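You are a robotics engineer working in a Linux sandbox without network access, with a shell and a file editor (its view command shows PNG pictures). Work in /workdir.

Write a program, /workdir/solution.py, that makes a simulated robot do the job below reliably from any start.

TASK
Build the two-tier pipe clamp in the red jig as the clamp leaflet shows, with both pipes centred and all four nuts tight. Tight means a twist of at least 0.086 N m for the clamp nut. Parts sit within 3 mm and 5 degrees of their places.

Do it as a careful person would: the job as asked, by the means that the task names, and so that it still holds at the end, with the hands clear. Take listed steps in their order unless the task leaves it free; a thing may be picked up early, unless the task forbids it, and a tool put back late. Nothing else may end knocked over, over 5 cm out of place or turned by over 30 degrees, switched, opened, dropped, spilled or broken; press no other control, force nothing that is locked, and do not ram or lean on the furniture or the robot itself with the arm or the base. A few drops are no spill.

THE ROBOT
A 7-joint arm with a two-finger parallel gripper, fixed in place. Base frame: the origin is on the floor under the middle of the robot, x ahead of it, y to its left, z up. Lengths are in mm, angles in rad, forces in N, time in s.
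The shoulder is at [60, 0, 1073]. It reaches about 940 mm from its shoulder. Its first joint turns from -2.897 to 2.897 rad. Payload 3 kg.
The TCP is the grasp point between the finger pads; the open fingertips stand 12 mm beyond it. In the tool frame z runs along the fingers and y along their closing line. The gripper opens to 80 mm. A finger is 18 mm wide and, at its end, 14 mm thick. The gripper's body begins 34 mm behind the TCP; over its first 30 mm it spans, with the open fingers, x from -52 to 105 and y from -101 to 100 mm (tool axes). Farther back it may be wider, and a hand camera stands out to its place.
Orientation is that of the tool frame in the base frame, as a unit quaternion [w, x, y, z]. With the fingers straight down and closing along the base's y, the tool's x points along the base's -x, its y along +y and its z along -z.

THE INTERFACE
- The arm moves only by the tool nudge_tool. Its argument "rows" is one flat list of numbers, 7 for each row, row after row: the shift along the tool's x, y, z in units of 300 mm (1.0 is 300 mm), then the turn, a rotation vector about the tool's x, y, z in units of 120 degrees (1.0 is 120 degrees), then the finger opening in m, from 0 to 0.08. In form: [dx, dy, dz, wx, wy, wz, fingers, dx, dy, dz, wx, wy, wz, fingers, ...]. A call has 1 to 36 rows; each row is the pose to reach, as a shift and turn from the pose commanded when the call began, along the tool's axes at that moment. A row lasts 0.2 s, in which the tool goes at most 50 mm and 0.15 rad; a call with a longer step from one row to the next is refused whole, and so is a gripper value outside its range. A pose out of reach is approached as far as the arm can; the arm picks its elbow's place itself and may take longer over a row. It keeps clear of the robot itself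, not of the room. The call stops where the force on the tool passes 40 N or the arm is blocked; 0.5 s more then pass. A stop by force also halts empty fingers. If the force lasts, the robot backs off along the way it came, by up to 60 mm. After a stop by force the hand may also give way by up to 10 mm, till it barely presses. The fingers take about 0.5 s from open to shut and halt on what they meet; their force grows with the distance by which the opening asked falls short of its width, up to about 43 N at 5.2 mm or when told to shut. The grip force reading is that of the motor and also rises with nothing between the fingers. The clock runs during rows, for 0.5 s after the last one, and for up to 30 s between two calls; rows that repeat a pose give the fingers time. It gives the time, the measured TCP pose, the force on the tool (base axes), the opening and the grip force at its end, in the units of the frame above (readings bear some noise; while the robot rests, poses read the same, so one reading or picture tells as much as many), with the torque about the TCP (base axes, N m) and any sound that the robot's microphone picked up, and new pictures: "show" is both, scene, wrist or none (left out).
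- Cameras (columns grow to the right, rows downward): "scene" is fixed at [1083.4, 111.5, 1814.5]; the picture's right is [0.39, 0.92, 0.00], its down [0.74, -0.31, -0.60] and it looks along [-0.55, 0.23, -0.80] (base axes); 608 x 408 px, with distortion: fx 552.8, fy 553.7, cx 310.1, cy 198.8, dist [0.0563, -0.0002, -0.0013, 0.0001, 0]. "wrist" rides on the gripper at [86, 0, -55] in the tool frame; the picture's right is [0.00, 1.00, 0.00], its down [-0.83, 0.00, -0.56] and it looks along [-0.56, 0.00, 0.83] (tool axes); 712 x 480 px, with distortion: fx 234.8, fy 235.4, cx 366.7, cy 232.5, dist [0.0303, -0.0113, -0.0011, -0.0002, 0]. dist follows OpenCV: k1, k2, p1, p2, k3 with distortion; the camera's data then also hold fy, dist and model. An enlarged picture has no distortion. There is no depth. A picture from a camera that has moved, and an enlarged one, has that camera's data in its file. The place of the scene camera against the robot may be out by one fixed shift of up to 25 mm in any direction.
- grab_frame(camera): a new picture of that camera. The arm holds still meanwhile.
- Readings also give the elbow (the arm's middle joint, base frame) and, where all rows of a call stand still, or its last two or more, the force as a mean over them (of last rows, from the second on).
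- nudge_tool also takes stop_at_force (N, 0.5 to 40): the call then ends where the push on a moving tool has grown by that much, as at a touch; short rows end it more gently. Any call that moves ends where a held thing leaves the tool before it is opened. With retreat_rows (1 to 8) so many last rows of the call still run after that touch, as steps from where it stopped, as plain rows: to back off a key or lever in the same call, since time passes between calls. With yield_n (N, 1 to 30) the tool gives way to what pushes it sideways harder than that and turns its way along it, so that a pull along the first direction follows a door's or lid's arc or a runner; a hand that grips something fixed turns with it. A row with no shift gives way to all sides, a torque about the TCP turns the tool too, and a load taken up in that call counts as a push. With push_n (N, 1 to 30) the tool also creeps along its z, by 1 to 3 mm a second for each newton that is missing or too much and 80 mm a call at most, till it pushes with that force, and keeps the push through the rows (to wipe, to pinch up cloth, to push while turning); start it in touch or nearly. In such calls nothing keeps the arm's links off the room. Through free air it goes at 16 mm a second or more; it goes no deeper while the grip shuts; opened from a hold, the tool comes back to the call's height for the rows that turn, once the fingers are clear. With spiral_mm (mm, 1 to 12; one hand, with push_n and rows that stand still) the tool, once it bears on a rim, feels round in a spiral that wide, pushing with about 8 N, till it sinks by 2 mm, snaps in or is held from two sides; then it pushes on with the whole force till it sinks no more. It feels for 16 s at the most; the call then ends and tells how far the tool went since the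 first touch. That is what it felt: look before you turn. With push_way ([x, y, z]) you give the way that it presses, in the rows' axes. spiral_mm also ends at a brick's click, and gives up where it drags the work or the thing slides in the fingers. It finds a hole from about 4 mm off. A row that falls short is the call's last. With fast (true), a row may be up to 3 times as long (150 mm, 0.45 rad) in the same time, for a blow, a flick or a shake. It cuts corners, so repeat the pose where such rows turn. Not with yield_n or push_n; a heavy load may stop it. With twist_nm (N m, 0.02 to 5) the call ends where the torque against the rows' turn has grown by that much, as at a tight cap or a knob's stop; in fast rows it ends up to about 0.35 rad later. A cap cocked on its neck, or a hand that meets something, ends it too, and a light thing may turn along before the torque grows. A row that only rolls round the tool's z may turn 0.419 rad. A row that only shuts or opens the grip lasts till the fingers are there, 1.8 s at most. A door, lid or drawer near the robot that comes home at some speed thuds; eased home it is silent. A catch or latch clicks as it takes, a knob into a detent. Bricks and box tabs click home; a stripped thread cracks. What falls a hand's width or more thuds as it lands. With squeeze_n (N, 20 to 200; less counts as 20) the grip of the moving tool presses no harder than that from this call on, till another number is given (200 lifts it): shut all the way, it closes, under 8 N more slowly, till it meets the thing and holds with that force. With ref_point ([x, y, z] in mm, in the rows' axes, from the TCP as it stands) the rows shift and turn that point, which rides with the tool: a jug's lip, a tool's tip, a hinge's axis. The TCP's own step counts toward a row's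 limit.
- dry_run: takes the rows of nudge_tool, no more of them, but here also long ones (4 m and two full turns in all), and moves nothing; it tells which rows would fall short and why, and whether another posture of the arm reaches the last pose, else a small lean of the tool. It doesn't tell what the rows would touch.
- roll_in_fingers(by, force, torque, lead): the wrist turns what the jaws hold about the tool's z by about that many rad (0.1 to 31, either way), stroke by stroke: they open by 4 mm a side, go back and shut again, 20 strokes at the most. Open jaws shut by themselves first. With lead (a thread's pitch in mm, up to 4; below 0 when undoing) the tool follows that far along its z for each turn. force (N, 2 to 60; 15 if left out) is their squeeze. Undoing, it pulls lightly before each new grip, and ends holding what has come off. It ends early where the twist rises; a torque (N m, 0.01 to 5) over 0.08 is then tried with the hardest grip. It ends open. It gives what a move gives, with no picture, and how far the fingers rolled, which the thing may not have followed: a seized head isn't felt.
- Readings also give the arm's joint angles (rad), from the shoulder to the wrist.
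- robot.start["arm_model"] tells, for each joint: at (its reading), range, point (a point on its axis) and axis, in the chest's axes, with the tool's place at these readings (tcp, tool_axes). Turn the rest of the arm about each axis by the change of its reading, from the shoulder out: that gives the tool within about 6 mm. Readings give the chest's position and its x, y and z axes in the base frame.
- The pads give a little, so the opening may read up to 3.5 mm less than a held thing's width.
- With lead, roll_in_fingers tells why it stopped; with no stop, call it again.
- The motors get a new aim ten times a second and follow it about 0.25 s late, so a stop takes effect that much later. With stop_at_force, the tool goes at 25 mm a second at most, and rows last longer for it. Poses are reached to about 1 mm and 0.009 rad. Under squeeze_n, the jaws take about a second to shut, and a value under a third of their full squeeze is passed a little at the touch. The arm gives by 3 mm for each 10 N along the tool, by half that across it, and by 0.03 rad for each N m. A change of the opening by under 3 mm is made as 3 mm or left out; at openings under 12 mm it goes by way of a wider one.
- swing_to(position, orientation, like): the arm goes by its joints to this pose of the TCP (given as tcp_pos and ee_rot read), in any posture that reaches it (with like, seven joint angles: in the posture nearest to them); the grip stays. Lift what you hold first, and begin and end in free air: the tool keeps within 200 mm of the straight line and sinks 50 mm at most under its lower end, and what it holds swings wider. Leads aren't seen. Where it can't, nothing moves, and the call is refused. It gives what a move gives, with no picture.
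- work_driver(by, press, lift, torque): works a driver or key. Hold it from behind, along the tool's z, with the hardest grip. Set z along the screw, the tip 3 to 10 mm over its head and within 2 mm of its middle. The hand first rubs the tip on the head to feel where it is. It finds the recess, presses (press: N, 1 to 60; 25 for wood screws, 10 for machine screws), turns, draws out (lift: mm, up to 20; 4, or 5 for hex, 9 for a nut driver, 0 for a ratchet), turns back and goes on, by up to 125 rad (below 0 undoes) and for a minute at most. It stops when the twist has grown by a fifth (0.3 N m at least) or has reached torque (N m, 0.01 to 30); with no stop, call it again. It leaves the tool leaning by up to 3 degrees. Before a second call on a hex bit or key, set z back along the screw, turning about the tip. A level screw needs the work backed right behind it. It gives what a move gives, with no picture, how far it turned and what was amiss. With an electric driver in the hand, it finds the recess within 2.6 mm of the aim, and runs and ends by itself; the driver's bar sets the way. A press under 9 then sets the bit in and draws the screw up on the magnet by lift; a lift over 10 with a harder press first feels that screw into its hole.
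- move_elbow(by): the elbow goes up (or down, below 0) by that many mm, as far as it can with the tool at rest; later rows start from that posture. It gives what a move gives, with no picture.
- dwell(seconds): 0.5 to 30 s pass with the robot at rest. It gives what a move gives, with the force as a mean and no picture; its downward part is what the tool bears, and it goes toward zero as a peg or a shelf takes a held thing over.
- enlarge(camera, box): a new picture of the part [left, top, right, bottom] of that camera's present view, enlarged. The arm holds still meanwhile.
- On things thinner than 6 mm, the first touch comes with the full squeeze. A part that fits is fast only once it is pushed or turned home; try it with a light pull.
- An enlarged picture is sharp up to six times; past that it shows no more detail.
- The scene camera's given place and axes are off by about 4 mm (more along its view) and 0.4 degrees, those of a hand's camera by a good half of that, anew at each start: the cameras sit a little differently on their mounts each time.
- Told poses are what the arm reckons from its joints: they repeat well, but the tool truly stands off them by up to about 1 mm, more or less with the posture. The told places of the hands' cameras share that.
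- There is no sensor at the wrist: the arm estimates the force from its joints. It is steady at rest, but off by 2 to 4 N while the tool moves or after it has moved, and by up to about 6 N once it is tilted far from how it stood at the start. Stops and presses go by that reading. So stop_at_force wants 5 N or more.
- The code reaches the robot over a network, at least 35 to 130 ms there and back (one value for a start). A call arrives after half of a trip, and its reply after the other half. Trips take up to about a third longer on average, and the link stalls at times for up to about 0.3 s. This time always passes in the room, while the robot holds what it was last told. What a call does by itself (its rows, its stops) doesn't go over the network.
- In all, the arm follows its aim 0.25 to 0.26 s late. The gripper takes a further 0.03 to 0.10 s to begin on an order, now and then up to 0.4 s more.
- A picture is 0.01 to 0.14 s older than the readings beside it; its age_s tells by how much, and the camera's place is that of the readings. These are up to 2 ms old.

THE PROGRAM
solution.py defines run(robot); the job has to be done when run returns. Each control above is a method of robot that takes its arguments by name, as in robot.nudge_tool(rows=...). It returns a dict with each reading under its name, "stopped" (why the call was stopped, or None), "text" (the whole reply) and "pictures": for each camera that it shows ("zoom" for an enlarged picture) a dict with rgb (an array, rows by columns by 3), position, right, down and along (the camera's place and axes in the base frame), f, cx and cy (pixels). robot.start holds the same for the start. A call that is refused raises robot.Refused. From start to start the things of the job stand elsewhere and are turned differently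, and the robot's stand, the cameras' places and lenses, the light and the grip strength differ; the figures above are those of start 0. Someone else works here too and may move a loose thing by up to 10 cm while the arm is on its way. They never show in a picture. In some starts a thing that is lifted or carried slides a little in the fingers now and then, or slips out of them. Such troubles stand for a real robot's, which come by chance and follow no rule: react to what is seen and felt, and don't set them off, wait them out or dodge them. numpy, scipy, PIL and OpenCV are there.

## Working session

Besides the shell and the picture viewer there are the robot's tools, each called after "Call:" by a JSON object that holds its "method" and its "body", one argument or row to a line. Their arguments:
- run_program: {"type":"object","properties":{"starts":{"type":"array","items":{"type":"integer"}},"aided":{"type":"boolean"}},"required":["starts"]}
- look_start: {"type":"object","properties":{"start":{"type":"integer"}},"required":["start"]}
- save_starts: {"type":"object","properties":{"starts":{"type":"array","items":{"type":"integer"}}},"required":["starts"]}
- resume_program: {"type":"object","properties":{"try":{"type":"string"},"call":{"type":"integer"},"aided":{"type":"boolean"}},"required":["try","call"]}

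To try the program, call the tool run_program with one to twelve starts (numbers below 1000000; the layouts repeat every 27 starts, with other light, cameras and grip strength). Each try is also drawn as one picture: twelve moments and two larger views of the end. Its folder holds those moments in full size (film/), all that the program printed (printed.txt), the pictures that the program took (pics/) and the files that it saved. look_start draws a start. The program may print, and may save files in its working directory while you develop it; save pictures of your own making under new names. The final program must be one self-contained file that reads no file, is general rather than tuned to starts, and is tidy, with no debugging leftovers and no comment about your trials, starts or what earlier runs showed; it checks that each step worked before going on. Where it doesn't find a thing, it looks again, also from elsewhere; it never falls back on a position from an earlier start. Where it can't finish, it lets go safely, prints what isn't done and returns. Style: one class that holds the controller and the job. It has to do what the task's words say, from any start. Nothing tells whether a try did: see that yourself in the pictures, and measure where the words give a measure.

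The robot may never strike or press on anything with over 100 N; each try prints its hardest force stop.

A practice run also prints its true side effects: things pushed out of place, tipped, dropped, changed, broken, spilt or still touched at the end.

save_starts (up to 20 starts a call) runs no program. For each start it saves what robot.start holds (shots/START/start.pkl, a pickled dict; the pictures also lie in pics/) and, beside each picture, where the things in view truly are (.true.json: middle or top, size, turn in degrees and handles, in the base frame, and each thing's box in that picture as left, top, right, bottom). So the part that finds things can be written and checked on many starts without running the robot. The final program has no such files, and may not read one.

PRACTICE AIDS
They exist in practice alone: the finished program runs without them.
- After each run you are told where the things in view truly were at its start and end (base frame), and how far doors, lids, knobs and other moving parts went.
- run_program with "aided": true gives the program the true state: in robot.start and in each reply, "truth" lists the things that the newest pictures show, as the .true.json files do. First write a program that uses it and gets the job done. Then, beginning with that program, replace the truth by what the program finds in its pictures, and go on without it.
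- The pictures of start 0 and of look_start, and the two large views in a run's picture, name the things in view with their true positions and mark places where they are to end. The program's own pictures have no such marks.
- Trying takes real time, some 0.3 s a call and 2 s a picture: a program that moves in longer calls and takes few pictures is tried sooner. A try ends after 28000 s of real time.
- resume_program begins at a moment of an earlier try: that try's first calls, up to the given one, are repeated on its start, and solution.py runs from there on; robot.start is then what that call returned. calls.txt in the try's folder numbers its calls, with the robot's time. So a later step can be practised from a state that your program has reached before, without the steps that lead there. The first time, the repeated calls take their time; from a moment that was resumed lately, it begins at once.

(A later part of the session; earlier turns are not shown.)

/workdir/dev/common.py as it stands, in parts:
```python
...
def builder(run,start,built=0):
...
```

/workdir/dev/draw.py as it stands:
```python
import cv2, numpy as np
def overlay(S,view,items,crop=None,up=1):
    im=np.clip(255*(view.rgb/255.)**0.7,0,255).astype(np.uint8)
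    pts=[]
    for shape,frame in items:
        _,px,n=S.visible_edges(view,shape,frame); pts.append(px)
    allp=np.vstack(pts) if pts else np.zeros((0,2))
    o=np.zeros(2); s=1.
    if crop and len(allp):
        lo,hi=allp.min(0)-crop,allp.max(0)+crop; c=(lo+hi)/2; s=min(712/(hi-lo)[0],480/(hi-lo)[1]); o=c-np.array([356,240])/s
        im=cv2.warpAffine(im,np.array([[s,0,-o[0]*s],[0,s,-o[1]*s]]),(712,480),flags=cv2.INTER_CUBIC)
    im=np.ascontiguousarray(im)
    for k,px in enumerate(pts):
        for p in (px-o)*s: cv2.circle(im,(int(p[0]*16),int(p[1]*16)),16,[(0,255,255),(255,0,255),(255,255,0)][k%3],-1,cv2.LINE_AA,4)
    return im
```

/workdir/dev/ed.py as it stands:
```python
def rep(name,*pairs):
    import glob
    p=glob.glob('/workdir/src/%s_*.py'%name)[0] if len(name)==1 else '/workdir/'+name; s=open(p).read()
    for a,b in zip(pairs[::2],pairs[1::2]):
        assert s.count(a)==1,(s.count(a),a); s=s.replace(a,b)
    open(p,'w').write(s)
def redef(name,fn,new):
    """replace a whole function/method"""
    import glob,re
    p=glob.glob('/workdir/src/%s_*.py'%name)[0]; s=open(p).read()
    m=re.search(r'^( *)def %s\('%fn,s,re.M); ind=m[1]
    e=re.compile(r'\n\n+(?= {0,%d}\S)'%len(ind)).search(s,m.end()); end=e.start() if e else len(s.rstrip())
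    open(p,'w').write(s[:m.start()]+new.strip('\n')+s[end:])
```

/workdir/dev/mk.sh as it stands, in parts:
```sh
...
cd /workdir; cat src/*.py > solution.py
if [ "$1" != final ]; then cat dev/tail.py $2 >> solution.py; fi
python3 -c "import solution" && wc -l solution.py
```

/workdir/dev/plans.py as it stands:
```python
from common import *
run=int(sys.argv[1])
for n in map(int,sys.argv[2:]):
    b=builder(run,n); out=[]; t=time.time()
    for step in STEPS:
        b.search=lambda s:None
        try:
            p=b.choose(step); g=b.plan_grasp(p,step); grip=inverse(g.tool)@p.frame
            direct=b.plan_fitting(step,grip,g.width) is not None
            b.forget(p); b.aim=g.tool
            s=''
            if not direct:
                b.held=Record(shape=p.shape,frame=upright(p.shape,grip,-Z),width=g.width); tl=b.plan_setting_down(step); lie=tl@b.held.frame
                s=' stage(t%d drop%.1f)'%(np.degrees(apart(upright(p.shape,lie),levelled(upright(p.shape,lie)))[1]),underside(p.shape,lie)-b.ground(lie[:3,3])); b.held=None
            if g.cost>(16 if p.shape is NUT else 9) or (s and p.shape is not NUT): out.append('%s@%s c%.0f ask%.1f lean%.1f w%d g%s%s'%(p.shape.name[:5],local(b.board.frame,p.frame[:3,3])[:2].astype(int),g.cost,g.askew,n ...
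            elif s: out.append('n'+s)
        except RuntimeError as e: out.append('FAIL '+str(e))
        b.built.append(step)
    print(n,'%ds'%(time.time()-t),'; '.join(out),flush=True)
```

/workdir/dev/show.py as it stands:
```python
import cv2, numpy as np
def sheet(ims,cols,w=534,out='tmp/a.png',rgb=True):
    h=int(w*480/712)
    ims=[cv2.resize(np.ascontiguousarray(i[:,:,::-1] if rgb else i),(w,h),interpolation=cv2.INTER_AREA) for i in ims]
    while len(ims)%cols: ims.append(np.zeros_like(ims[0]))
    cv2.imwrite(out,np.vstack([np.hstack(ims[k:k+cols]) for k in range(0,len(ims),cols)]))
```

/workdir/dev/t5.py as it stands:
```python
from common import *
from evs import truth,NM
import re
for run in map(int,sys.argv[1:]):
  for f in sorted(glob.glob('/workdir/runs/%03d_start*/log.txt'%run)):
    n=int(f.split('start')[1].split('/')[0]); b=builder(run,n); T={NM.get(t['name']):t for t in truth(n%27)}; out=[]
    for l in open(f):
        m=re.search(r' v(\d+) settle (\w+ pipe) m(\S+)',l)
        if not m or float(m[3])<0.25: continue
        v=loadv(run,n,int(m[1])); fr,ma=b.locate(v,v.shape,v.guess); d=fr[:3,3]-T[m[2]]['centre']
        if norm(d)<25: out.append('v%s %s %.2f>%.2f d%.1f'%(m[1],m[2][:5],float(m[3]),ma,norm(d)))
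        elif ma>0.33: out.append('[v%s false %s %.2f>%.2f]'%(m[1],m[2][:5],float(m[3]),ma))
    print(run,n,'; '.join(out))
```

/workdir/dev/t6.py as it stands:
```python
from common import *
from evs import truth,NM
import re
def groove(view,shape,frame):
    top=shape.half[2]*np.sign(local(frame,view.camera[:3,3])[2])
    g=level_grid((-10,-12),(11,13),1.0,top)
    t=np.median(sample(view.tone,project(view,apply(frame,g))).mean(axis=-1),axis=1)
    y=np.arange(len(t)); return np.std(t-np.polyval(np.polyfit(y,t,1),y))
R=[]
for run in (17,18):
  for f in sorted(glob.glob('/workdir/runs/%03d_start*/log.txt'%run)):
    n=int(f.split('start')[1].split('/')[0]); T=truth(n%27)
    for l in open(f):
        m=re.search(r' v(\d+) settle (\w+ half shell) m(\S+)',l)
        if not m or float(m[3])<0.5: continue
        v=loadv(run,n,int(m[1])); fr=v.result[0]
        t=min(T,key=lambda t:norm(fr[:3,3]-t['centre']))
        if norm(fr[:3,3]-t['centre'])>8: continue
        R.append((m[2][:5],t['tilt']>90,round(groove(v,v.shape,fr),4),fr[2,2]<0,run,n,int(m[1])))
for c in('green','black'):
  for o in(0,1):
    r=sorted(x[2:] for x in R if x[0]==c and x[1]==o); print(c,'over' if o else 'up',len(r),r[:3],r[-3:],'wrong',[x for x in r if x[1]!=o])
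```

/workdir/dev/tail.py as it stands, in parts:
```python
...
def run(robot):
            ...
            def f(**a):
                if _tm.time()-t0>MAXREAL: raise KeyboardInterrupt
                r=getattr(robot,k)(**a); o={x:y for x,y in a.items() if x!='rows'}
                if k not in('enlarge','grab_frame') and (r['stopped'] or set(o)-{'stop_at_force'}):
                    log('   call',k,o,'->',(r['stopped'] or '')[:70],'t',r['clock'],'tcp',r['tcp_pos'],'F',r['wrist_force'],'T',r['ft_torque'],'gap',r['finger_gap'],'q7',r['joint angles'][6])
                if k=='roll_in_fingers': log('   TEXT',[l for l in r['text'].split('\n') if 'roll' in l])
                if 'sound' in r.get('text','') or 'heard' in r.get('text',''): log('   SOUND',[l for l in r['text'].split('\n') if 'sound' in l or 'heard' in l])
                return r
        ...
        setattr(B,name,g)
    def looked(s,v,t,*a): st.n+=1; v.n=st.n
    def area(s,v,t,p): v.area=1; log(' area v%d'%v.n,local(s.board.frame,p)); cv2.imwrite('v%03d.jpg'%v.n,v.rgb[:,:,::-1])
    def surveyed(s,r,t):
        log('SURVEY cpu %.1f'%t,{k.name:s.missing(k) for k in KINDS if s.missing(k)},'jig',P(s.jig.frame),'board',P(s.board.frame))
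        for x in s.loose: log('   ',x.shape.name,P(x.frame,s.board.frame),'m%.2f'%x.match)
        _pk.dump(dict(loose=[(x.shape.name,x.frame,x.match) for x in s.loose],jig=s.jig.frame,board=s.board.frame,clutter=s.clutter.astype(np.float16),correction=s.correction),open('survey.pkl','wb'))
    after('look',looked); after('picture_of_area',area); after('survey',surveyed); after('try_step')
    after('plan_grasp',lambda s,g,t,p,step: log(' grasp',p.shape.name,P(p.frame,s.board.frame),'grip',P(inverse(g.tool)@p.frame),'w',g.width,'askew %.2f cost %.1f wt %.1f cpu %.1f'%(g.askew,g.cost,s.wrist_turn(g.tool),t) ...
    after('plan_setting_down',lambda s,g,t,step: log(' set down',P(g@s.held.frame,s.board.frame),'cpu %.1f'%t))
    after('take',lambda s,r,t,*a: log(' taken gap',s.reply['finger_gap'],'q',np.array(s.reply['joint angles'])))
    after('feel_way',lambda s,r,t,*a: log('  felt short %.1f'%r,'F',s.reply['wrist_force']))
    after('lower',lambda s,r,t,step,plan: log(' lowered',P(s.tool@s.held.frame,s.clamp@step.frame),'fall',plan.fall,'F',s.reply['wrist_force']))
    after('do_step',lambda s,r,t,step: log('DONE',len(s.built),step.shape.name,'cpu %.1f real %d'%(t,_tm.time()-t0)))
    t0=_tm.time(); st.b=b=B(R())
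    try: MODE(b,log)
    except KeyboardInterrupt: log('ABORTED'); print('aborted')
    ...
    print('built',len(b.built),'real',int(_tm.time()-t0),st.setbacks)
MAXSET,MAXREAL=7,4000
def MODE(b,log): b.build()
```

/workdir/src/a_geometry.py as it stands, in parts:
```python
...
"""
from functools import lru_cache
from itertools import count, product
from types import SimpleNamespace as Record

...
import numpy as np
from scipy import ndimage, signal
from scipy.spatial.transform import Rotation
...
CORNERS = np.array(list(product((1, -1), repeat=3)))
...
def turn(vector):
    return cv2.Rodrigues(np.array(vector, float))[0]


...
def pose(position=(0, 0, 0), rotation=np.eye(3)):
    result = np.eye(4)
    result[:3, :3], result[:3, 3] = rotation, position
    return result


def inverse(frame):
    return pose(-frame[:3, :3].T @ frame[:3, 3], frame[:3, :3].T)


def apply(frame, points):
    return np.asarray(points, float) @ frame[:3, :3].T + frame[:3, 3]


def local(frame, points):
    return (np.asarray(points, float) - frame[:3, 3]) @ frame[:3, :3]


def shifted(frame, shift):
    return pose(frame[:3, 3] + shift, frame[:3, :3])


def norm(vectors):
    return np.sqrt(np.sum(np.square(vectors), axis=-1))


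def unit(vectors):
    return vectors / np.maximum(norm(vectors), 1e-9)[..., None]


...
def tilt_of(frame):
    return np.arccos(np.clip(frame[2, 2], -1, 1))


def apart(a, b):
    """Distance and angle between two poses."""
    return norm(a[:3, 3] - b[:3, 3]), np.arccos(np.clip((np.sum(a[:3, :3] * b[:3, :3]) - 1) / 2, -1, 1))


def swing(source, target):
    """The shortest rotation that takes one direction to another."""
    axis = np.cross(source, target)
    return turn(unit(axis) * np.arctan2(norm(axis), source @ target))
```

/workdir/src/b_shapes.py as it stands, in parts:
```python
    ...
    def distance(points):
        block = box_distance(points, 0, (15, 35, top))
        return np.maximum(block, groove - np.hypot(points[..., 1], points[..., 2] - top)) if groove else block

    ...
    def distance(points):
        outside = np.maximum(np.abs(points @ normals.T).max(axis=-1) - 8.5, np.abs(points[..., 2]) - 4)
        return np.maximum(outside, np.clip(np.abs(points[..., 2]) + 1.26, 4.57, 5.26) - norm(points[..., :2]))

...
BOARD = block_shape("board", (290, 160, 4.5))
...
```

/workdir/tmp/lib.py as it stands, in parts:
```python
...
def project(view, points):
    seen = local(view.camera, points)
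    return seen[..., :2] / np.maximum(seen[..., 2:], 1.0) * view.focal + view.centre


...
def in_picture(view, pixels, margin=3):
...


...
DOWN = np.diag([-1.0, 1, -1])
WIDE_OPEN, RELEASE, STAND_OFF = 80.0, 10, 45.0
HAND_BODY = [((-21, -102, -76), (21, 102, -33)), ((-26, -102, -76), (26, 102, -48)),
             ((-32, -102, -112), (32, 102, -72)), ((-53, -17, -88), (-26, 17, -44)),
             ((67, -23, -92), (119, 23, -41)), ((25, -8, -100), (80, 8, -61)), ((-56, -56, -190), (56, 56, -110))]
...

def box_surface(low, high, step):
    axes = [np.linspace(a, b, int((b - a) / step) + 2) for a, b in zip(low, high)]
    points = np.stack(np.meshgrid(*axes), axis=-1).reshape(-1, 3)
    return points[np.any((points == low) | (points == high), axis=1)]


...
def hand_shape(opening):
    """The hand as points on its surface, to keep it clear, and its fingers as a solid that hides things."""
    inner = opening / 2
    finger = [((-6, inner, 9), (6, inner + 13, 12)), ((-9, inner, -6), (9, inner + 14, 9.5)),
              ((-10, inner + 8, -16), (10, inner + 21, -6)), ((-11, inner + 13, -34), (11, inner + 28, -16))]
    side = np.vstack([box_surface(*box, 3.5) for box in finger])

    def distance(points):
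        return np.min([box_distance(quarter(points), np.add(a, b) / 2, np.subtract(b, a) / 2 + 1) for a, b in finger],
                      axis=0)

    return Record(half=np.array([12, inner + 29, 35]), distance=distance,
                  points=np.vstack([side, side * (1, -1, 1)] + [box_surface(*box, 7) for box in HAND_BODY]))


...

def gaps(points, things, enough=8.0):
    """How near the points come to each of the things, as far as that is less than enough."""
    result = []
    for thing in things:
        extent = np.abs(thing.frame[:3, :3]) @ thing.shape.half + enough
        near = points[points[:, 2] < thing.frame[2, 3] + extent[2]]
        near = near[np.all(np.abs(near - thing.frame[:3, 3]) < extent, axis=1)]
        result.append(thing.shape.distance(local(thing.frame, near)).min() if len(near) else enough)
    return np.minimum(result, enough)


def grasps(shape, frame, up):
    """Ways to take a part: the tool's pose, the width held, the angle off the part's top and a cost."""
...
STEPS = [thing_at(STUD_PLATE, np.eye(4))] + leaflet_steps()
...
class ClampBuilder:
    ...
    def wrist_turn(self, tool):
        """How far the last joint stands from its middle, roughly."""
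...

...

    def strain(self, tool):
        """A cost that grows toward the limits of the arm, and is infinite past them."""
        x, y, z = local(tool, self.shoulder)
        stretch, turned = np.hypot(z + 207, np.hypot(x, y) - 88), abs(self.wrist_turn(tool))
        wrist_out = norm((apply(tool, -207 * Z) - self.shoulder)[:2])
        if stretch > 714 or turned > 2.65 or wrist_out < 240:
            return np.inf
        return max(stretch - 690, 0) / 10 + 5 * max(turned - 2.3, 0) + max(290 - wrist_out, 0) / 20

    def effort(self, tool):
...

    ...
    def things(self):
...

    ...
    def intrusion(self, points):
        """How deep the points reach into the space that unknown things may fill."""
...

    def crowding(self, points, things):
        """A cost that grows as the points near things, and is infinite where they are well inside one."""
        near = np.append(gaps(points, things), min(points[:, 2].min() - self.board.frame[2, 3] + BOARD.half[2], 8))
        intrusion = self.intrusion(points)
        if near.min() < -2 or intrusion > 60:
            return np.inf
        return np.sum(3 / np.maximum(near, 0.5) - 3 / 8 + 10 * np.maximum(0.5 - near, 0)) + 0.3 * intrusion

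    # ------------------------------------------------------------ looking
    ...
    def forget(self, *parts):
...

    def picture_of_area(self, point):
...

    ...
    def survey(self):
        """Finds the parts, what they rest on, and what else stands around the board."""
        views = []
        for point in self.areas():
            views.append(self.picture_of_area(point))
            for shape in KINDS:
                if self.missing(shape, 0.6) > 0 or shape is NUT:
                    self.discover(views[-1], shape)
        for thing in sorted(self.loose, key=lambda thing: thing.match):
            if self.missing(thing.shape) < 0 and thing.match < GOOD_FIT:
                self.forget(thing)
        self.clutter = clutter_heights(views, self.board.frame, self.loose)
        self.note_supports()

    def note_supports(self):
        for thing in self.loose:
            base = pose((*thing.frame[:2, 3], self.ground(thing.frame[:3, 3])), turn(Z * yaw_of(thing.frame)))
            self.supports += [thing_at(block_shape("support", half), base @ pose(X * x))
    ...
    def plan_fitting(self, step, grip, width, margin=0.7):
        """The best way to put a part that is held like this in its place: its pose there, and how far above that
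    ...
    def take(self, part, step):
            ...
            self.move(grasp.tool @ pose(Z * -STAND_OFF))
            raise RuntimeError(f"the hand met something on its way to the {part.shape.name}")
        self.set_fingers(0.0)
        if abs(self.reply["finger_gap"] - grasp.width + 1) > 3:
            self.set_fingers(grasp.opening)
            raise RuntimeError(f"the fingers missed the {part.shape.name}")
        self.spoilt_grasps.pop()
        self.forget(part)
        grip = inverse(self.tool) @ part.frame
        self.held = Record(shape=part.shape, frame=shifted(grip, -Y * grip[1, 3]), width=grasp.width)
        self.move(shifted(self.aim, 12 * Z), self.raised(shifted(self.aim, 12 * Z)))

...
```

```bash
cd /workdir/dev && cat > why.py <<'E'
from common import *
run,n,built,x,y=map(int,sys.argv[1:6])
b=builder(run,n,built); step=STEPS[built]
p=min([t for t in b.loose if t.shape is step.shape],key=lambda t:norm(local(b.board.frame,t.frame[:3,3])[:2]-(x,y)))
print(local(b.board.frame,p.frame[:3,3]),'r',norm((p.frame[:3,3]-b.shoulder)[:2]),'tilt',np.degrees(tilt_of(p.frame)))
R=[];things=b.things(); t0=time.time(); O=list(grasps(p.shape,p.frame,Z)); print(len(O),time.time()-t0)
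for g in O:
    e=b.strain(g.tool)
    if e==np.inf: continue
    hand=apply(g.tool,hand_shape(min(g.width+14,80)).points); way=np.vstack([hand,hand-12*g.tool[:3,2],hand-45*g.tool[:3,2],hand+30*Z])
    ne=np.append(gaps(way,things),way[:,2].min()-b.board.frame[2,3]+4.5); i=ne.argmin(); it=b.intrusion(way)
    R.append((g.cost+e+np.sum(3/np.clip(ne,.5,8)-3/8+10*np.maximum(.5-ne,0))+.3*it,g.cost,e,ne[i],it,g.width,g.askew,np.arccos(-g.tool[2,2]),*(inverse(g.tool)@p.frame)[[0,2],3],g.tool[2,0],(things[i].shape.name if i<len(things) else 'bench')))
print(len(R),time.time()-t0,len(hand),'cols: total base strain gap intrusion width askew lean gx gz camUp')
for r in sorted(R)[:5]: print(np.array(r[:-1]),r[-1])
for r in sorted(R,key=lambda r:r[0]-.3*r[4])[:2]: print('noclutter',np.array(r[:-1]),r[-1])
E
python3 why.py 18 3 15 300 20;python3 why.py 18 3 15 370 -100; python3 why.py 18 0 15 255 166; python3 why.py 18 2 15 330 112; python3 why.py 18 3 10 190 110
```

```text
[300.52  22.28   4.01] r 855.7720994608292 tilt 89.99995779716483
7650 0.10060572624206543
979 11.319194316864014 6080 cols: total base strain gap intrusion width askew lean gx gz camUp
[55.91 10.84  2.22 -2.95  6.86  8.    1.57  0.5   7.43 13.6  -0.48] board
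[61.72 12.59  2.02 -3.38  5.86  8.    1.57  0.5   4.91 14.48 -0.48] board
[62.72 17.61  2.09 -3.01  5.28  8.    1.57  0.5   5.91 14.36 -0.48] board
[65.49 11.09  2.19 -3.94  5.86  8.    1.57  0.5   7.91 14.48 -0.48] board
[67.39 10.84  1.94 -3.55  6.89  8.    1.57  0.5   2.43 13.48 -0.48] board
noclutter [55.91 10.84  2.22 -2.95  6.86  8.    1.57  0.5   7.43 13.6  -0.48] board
noclutter [61.72 12.59  2.02 -3.38  5.86  8.    1.57  0.5   4.91 14.48 -0.48] board
[ 369.54 -105.28   -0.49] r 814.3577928821809 tilt 0.0007338516008509921
5100 0.07167220115661621
1338 14.541870594024658 6080 cols: total base strain gap intrusion width askew lean gx gz camUp
[ 3.95  2.87  0.07  2.26 -0.   17.    0.3   0.3  -3.4  10.99  0.3 ] bench
[ 3.95  2.87  0.07  2.26 -0.   17.    0.3   0.3   3.4  10.99 -0.3 ] bench
[ 4.12  2.87  0.24  2.26 -0.   17.    0.3   0.3   3.4  10.99 -0.3 ] bench
[ 4.47  3.37  0.    2.11 -0.   17.    0.4   0.4  -4.48 10.59  0.39] bench
[ 4.77  2.62  0.09  1.26 -0.   17.    0.3   0.3  -3.1  10.03  0.3 ] bench
noclutter [ 3.95  2.87  0.07  2.26 -0.   17.    0.3   0.3   3.4  10.99 -0.3 ] bench
noclutter [ 3.95  2.87  0.07  2.26 -0.   17.    0.3   0.3  -3.4  10.99  0.3 ] bench
[255.59 166.44   4.36] r 841.1602806487904 tilt 44.17916814354264
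7800 0.10728669166564941
2820 36.683255672454834 6080 cols: total base strain gap intrusion width askew lean gx gz camUp
[39.07 16.29  2.3  -0.16 24.95 19.    1.06  0.33 10.04  5.62 -0.29] bench
[44.84 14.29  2.26 -0.87 25.67 19.    1.06  0.33  9.16  5.13 -0.29] bench
[52.84 11.79  2.09 -1.03 21.42 19.    1.06  0.33  7.04  5.62 -0.29] bench
[57.26 10.3   2.19 -2.31 22.69 19.    1.06  0.33  7.42  4.15 -0.29] bench
[63.83  9.79  2.05 -1.75 17.73 19.    1.06  0.33  6.16  5.13 -0.29] bench
noclutter [39.07 16.29  2.3  -0.16 24.95 19.    1.06  0.33 10.04  5.62 -0.29] bench
noclutter [44.84 14.29  2.26 -0.87 25.67 19.    1.06  0.33  9.16  5.13 -0.29] bench
[330.27 112.5   -0.5 ] r 882.6254625151528 tilt 0.0009673941119543376
5100 0.07522797584533691
32 0.5529594421386719 6080 cols: total base strain gap intrusion width askew lean gx gz camUp
[33.51  9.87  3.3  -0.86 -0.   17.    0.8   0.8  -8.25  8.01  0.72] board
[37.49  7.87  3.23 -1.43 -0.   17.    0.7   0.7  -1.41  8.8   0.64] bench
[42.9   8.19  3.33 -1.86 -0.   17.    0.8   0.8  -7.53  7.32  0.72] board
[48.47  7.62  3.26 -2.43 -0.   17.    0.7   0.7  -0.76  8.03  0.64] bench
[59.42  6.87  3.17 -3.01 -0.   17.    0.8   0.8  -5.25  8.01  0.72] board
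noclutter [33.51  9.87  3.3  -0.86 -0.   17.    0.8   0.8  -8.25  8.01  0.72] board
noclutter [37.49  7.87  3.23 -1.43 -0.   17.    0.7   0.7  -1.41  8.8   0.64] bench
[191.08 108.03  13.61] r 861.7209903677145 tilt 6.47799875001354e-05
3240 0.06228947639465332
522 4.206042051315308 6080 cols: total base strain gap intrusion width askew lean gx gz camUp
[ 23.27   5.24   1.72  -0.46  -0.    18.     0.1    0.32 -33.68  14.94  -0.1 ] board
[23.27  5.24  1.72 -0.46 -0.   18.    0.1   0.32 33.68 14.94  0.1 ] board
[27.73  4.13  2.2  -0.85 -0.   18.    0.2   0.36 -9.48 13.65 -0.19] board
[27.73  4.13  2.2  -0.85 -0.   18.    0.2   0.36  9.48 13.65  0.19] board
[ 32.93   4.11   1.77  -1.41  -0.    18.     0.1    0.32 -33.78  13.94  -0.1 ] board
noclutter [ 23.27   5.24   1.72  -0.46  -0.    18.     0.1    0.32 -33.68  14.94  -0.1 ] board
noclutter [23.27  5.24  1.72 -0.46 -0.   18.    0.1   0.32 33.68 14.94  0.1 ] board
```

```bash
cd /workdir/dev && grep -n "np.inf" ../src/*.py | cut -c1-170; grep -n "def grasps" -A3 ../src/e_hand.py
```

```text
../src/f_job.py:37:            return np.inf
../src/f_job.py:99:        return min((shifted(tool, inward * back) for back in range(0, 60, 5)), key=lambda at: self.strain(at) == np.inf)
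../src/f_job.py:112:            return max(self.intrusion(self.outline(tool)) + 1000 * (self.strain(tool) == np.inf) for tool in path) // 5
../src/f_job.py:151:            return np.inf
../src/f_job.py:178:            if -0.32 < sight @ rotation[:, 0] < -0.12 and self.strain(tool) < np.inf:
../src/f_job.py:398:            if self.strain(tool) == np.inf or tool[2, 2] > -0.85:
../src/f_job.py:421:        best, things, fittings = Record(cost=np.inf), self.things(), {}
../src/f_job.py:436:        if best.cost == np.inf:
../src/f_job.py:448:        best = Record(cost=np.inf)
../src/f_job.py:464:        if best.cost == np.inf:
75:def grasps(shape, frame, up):
76-    """Ways to take a part: the tool's pose, the width held, the angle off the part's top and a cost."""
77-    for point, closing, width, cost in shape.grips:
78-        across = frame[:3, :3] @ closing
```

```bash
cd /workdir/dev && python3 - <<'E'
from ed import *
rep('a','from scipy import ndimage, signal','from scipy import ndimage, optimize, signal')
redef('e','grasps','''
def grasps(shape, frame, up):
    """Ways to take a part. across: its closing line; square: the way that meets its top squarely."""
    for point, closing, width, cost in shape.grips:
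        point, across = apply(frame, point), frame[:3, :3] @ closing
        plumb = unit(across * across[2] - Z)
        square = unit(np.cross(across, frame[:3, 0])) if shape.round else -frame[:3, :3] @ up
        square = -square if shape.round and square[2] > 0 else square
        inward = square if square[2] < -0.6 and abs(square @ across) < 0.1 else plumb
        ways = [turn(across * pitch) @ plumb for pitch in np.linspace(-0.8, 0.8, 9)]
        for way, side, depth in product([inward] + [way for way in ways if way @ inward < 0.998], (1, -1),
                                        (4, 6, 8.5, 10.5)):
            if way[2] < -0.6 and abs(across[2]) < 0.75:
                tool = pose(point - inward * depth, np.column_stack([np.cross(side * across, way), side * across, way]))
                yield Record(tool=tool, point=point, across=across, square=square, width=width, drawback=cost,
                             opening=min(width + RELEASE, WIDE_OPEN))


def varied(grasp, change):
    """The grasp, shifted along the pads and turned about the point that it holds."""
    rotation = grasp.tool[:3, :3] @ turn(change[2:] / 20)
    offset = local(grasp.tool, grasp.point) + (change[0], 0, change[1])
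    return Record(**{**vars(grasp), "tool": pose(grasp.point - rotation @ offset, rotation)})


def awkwardness(shape, grasp):
    """A cost that grows as the pads stand askew to the part, or hold it only by their rims."""
    x, _, z = local(grasp.tool, grasp.point)
    _, closing, way = grasp.tool[:3, :3].T
    askew, lean, skew = np.arccos(np.clip([way @ grasp.square, -way[2], abs(closing @ grasp.across)], -1, 1))
    rim = max(abs(x) - 6, 0) + max(z - 7.5 - min(shape.half[2], 3.5) * (not shape.round), 0)
    return (grasp.drawback + 3 * askew + 2 * lean + skew * (1 + 2 * skew) * grasp.width
            + abs(np.hypot(x, z) - 6) / 4 + rim * (2 + rim))
''')
redef('e','gaps','''
def gaps(points, things, enough=8.0):
    """How near the points come to each of the things, as far as that is less than enough."""
    extents = [np.abs(thing.frame[:3, :3]) @ thing.shape.half + enough for thing in things]
    result = np.full(len(things), enough)
    for k in sorted(range(len(things)), key=lambda k: -things[k].frame[2, 3] - extents[k][2]):
        points = points[points[:, 2] < things[k].frame[2, 3] + extents[k][2]]
        near = points[np.all(np.abs(points - things[k].frame[:3, 3]) < extents[k], axis=1)]
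        if len(near):
            result[k] = min(things[k].shape.distance(local(things[k].frame, near)).min(), enough)
    return result
''')
rep('e','[box_surface(*box, 7) for box in HAND_BODY]))','body))',
'''    side = np.vstack([box_surface(*box, 3.5) for box in finger])
''','''    side = np.vstack([box_surface(*box, 3.5) for box in finger])
    body = [box_surface(low, high, 7 if high[2] > -65 else 14) for low, high in HAND_BODY]
''',
'''    return points[np.any((points == low) | (points == high), axis=1)]''','''    return points[np.any((points == low) & (Z == 0) | (points == high), axis=1)]''',
'''def box_surface(low, high, step):
''','''def box_surface(low, high, step):
    """Points on the sides and the front of a box."""
''',
'((-21, -102, -76), (21, 102, -33))','((-21, -102, -48), (21, 102, -33))',
'WIDE_OPEN, RELEASE, STAND_OFF = 80.0, 10, 45.0\n','WIDE_OPEN, RELEASE, STAND_OFF = 80.0, 10, 45.0\nEASY, OUT_OF_REACH, IMPOSSIBLE = 5, 22, 90\n')
redef('f','strain','''
    def strain(self, tool):
        """A cost that grows toward the limits of the arm, where it is OUT_OF_REACH."""
        x, y, z = local(tool, self.shoulder)
        stretch, wrist_out = np.hypot(z + 207, np.hypot(x, y) - 88), norm((apply(tool, -207 * Z) - self.shoulder)[:2])
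        spare = np.array([(718 - stretch) / 25, (2.7 - abs(self.wrist_turn(tool))) / 0.4, (wrist_out - 235) / 55])
        return np.sum(2 * np.maximum(1 - spare, 0) + 100 * np.maximum(0.2 - spare, 0))
''')
redef('f','crowding','''
    def crowding(self, points, things):
        """A cost that grows as the points near things, and steeply where they reach into one."""
        near = np.append(gaps(points, things), min(points[:, 2].min() - self.board.frame[2, 3] + BOARD.half[2], 8))
        intrusion = self.intrusion(points)
        return (np.sum(3 / np.maximum(near, 0.5) - 3 / 8 + 10 * np.maximum(0.5 - near, 0))
                + intrusion * (0.2 + intrusion / 150))
''')
redef('f','plan_grasp','''
    def handling(self, shape, grasp):
        """The cost of a grasp, leaving the surroundings aside."""
        spoilt = sum(np.all(apart(grasp.tool, tool) < np.array((8, 0.15))) for tool in self.spoilt_grasps)
        turned = apart(grasp.tool, self.aim)[1] > 0.18
        return awkwardness(shape, grasp) + self.effort(grasp.tool) + 0.7 * turned + 8 * spoilt

    def plan_grasp(self, part, step):
        """The best grasp; one that lets the part go straight to its place is much preferred."""
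        things = [thing for thing in self.things() if thing.shape.distance(local(thing.frame, part.frame[:3, 3])) < 180]
        fittings, best, tried = {}, Record(cost=np.inf), []

        def cost(grasp):
            hand, way = apply(grasp.tool, hand_shape(grasp.opening).points), grasp.tool[:3, 2]
            swept = np.vstack([hand, hand - 12 * way, hand - STAND_OFF * way, hand + 30 * Z])
            return self.handling(part.shape, grasp) + self.crowding(swept, things)

        def better(grasp):
            grasp.cost = grasp.own_cost = cost(grasp)
            if grasp.cost < best.cost:
                grip = held_pose(grasp, part.frame)
                key = grasp.width, *np.round(grip[:3, 2:], 2).ravel()
                if key not in fittings:
                    fittings[key] = self.plan_fitting(step, grip, grasp.width, margin=3)
                grasp.cost += 8 * (fittings[key] is None)
            return min(best, grasp, key=lambda option: option.cost)

        options = grasps(part.shape, part.frame, step.frame[2, :3] if part.shape.sided else Z)
        for least, grasp in sorted(((self.handling(part.shape, option), option) for option in options), key=itemgetter(0)):
            if least < best.cost:
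                best, tried = better(grasp), tried + [grasp]
        if best.own_cost > 2 * EASY:
            kinds = {grasp.tool[:3, 1].tobytes(): grasp for grasp in sorted(tried, key=lambda option: -option.own_cost)}
            for grasp in sorted(kinds.values(), key=lambda option: option.own_cost)[:8]:
                change = optimize.fmin(lambda change, start=grasp: cost(varied(start, change)), np.zeros(5), maxfun=250,
                                       initial_simplex=2 * np.eye(6, 5), disp=False)
                best = better(varied(grasp, change))
        if best.cost > IMPOSSIBLE:
            raise RuntimeError(f"the hand cannot get at the {part.shape.name}")
        return best
''')
rep('e','''def awkwardness(''','''def held_pose(grasp, frame):
    """How a part sits in the fingers once they have squared and centred it."""
    grip, point = inverse(grasp.tool) @ frame, local(grasp.tool, grasp.point)
    across = grasp.across @ grasp.tool[:3, :3]
    return pose(point * (1, 0, 1), swing(across * np.sign(across[1]), Y)) @ shifted(grip, -point)


def awkwardness(''')
rep('a','from types import','from operator import itemgetter\nfrom types import')
rep('f','key=lambda at: self.strain(at) == np.inf)','key=lambda at: self.strain(at) > EASY)',
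'1000 * (self.strain(tool) == np.inf)','1000 * (self.strain(tool) > OUT_OF_REACH)',
'and self.strain(tool) < np.inf:','and self.strain(tool) < EASY:',
'if self.strain(tool) == np.inf or tool','if self.strain(tool) > OUT_OF_REACH or tool',
'''        best = Record(cost=np.inf)
        for spot''','''        best = Record(cost=IMPOSSIBLE)
        for spot''',
'''        if best.cost == np.inf:
            raise RuntimeError(f"there is no room''','''        if best.cost == IMPOSSIBLE:
            raise RuntimeError(f"there is no room''',
'''        grip = inverse(self.tool) @ part.frame
        self.held = Record(shape=part.shape, frame=shifted(grip, -Y * grip[1, 3]), width=grasp.width)
''','''        grasp.tool = self.tool
        self.held = Record(shape=part.shape, frame=held_pose(grasp, part.frame), width=grasp.width)
''')
rep('dev/plans.py',"grip=inverse(g.tool)@p.frame","grip=held_pose(g,p.frame); g.askew=np.arccos(np.clip(g.tool[:3,2]@g.square,-1,1))",
"c%.0f ask","c%.0f(awk%.0f str%.0f sk%.2f) ask","g.cost,g.askew","g.cost,awkwardness(p.shape,g),b.strain(g.tool),np.arccos(min(1,abs(g.tool[:3,1]@g.across))),g.askew")
rep('dev/tail.py',"'askew %.2f cost %.1f wt %.1f cpu %.1f'%(g.askew,g.cost,","'awk %.1f strain %.1f lean %.2f cost %.1f wt %.1f cpu %.1f'%(awkwardness(p.shape,g),s.strain(g.tool),np.arccos(-g.tool[2,2]),g.cost,")
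E
python3 -c "import common"; (python3 plans.py 18 0 1 2 3 4 5 > ../tmp/o1 2>&1 &  python3 plans.py 18 6 7 8 9 10 11 > ../tmp/o2 2>&1; wait); cat ../tmp/o1 ../tmp/o2
```

```text
0 15s nut@[255 166] c21(awk9 str0 sk0.01) ask1.1 lean0.4 w19 g[ 5. 11.] stage(t39 drop1.0); n stage(t11 drop1.0)
1 3s black@[-327  209] c19(awk14 str0 sk0.19) ask0.3 lean0.3 w30 g[-24.  17.]
2 3s n stage(t0 drop1.0); nut@[330 112] c18(awk5 str3 sk0.00) ask0.7 lean0.7 w17 g[-5. 11.] stage(t0 drop1.0)
3 12s thin @[191 108] c19(awk7 str2 sk0.08) ask0.6 lean0.6 w18 g[25. 26.] stage(t0 drop1.0); nut@[300  22] c22(awk10 str1 sk0.08) ask0.8 lean0.8 w19 g[-6. 11.] stage(t20 drop1.0); n stage(t0 drop1.0)
4 2s n stage(t0 drop1.0); n stage(t0 drop1.0)
5 3s 
6 3s green@[-134   -5] c13(awk4 str0 sk0.00) ask0.6 lean0.6 w70 g[-5.  7.] stage(t0 drop1.0); n stage(t0 drop1.0)
7 8s black@[-133  100] c20(awk10 str0 sk0.00) ask3.1 lean0.0 w70 g[-0.  8.] stage(t18 drop1.0)
8 2s n stage(t0 drop1.0); n stage(t0 drop1.0); nut@[442  -4] c17(awk3 str2 sk0.00) ask0.4 lean0.4 w17 g[-4. 10.] stage(t0 drop1.0)
9 3s nut@[397 147] c18(awk3 str0 sk0.00) ask0.4 lean0.4 w17 g[ 4. 10.] stage(t0 drop1.0); n stage(t0 drop1.0)
10 9s green@[-135   -5] c13(awk4 str0 sk0.00) ask0.6 lean0.6 w70 g[-5.  7.] stage(t0 drop1.0); nut@[296  22] c19(awk9 str0 sk0.01) ask1.2 lean0.4 w19 g[-6. 10.] stage(t39 drop2.8); n stage(t0 drop1.0)
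11 3s n stage(t0 drop1.0)
```

```bash
cd /workdir/dev && python3 - <<'E'
from ed import *
rep('f','grasp.cost += 8 * (fittings[key] is None)','grasp.cost += (16 if part.shape.long else 8) * (fittings[key] is None)',
'tool[2, 2] > -0.85:','tool[2, 2] > -0.8:',
'''                self.forget(thing)
        self.clutter''','''                self.forget(thing)
        for thing in self.loose:
            around = thing.frame[:3, 3] + CORNERS * (70, 70, 0) @ self.board.frame[:3, :3].T
            if not np.any([in_picture(view, project(view, around)) for view in views], axis=0).all():
                with suppress(RuntimeError):
                    views.append(self.picture_of_area(thing.frame[:3, 3]))
        self.clutter''')
rep('a','from functools','from contextlib import suppress\nfrom functools')
rep('dev/tail.py','MAXSET,MAXREAL=7,4000','MAXSET,MAXREAL=9,9000')
E
python3 plans.py 18 3 6 10; ./mk.sh dev
```

```text
3 11s thin @[191 108] c20(awk12 str2 sk0.13) ask0.4 lean0.4 w18 g[-5. 13.]; nut@[300  22] c22(awk10 str1 sk0.08) ask0.8 lean0.8 w19 g[-6. 11.] stage(t20 drop1.0); n stage(t0 drop1.0)
6 2s n stage(t0 drop1.0)
10 8s nut@[296  22] c19(awk9 str0 sk0.01) ask1.2 lean0.4 w19 g[-6. 10.] stage(t39 drop2.8); n stage(t0 drop1.0)
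1546 solution.py
```

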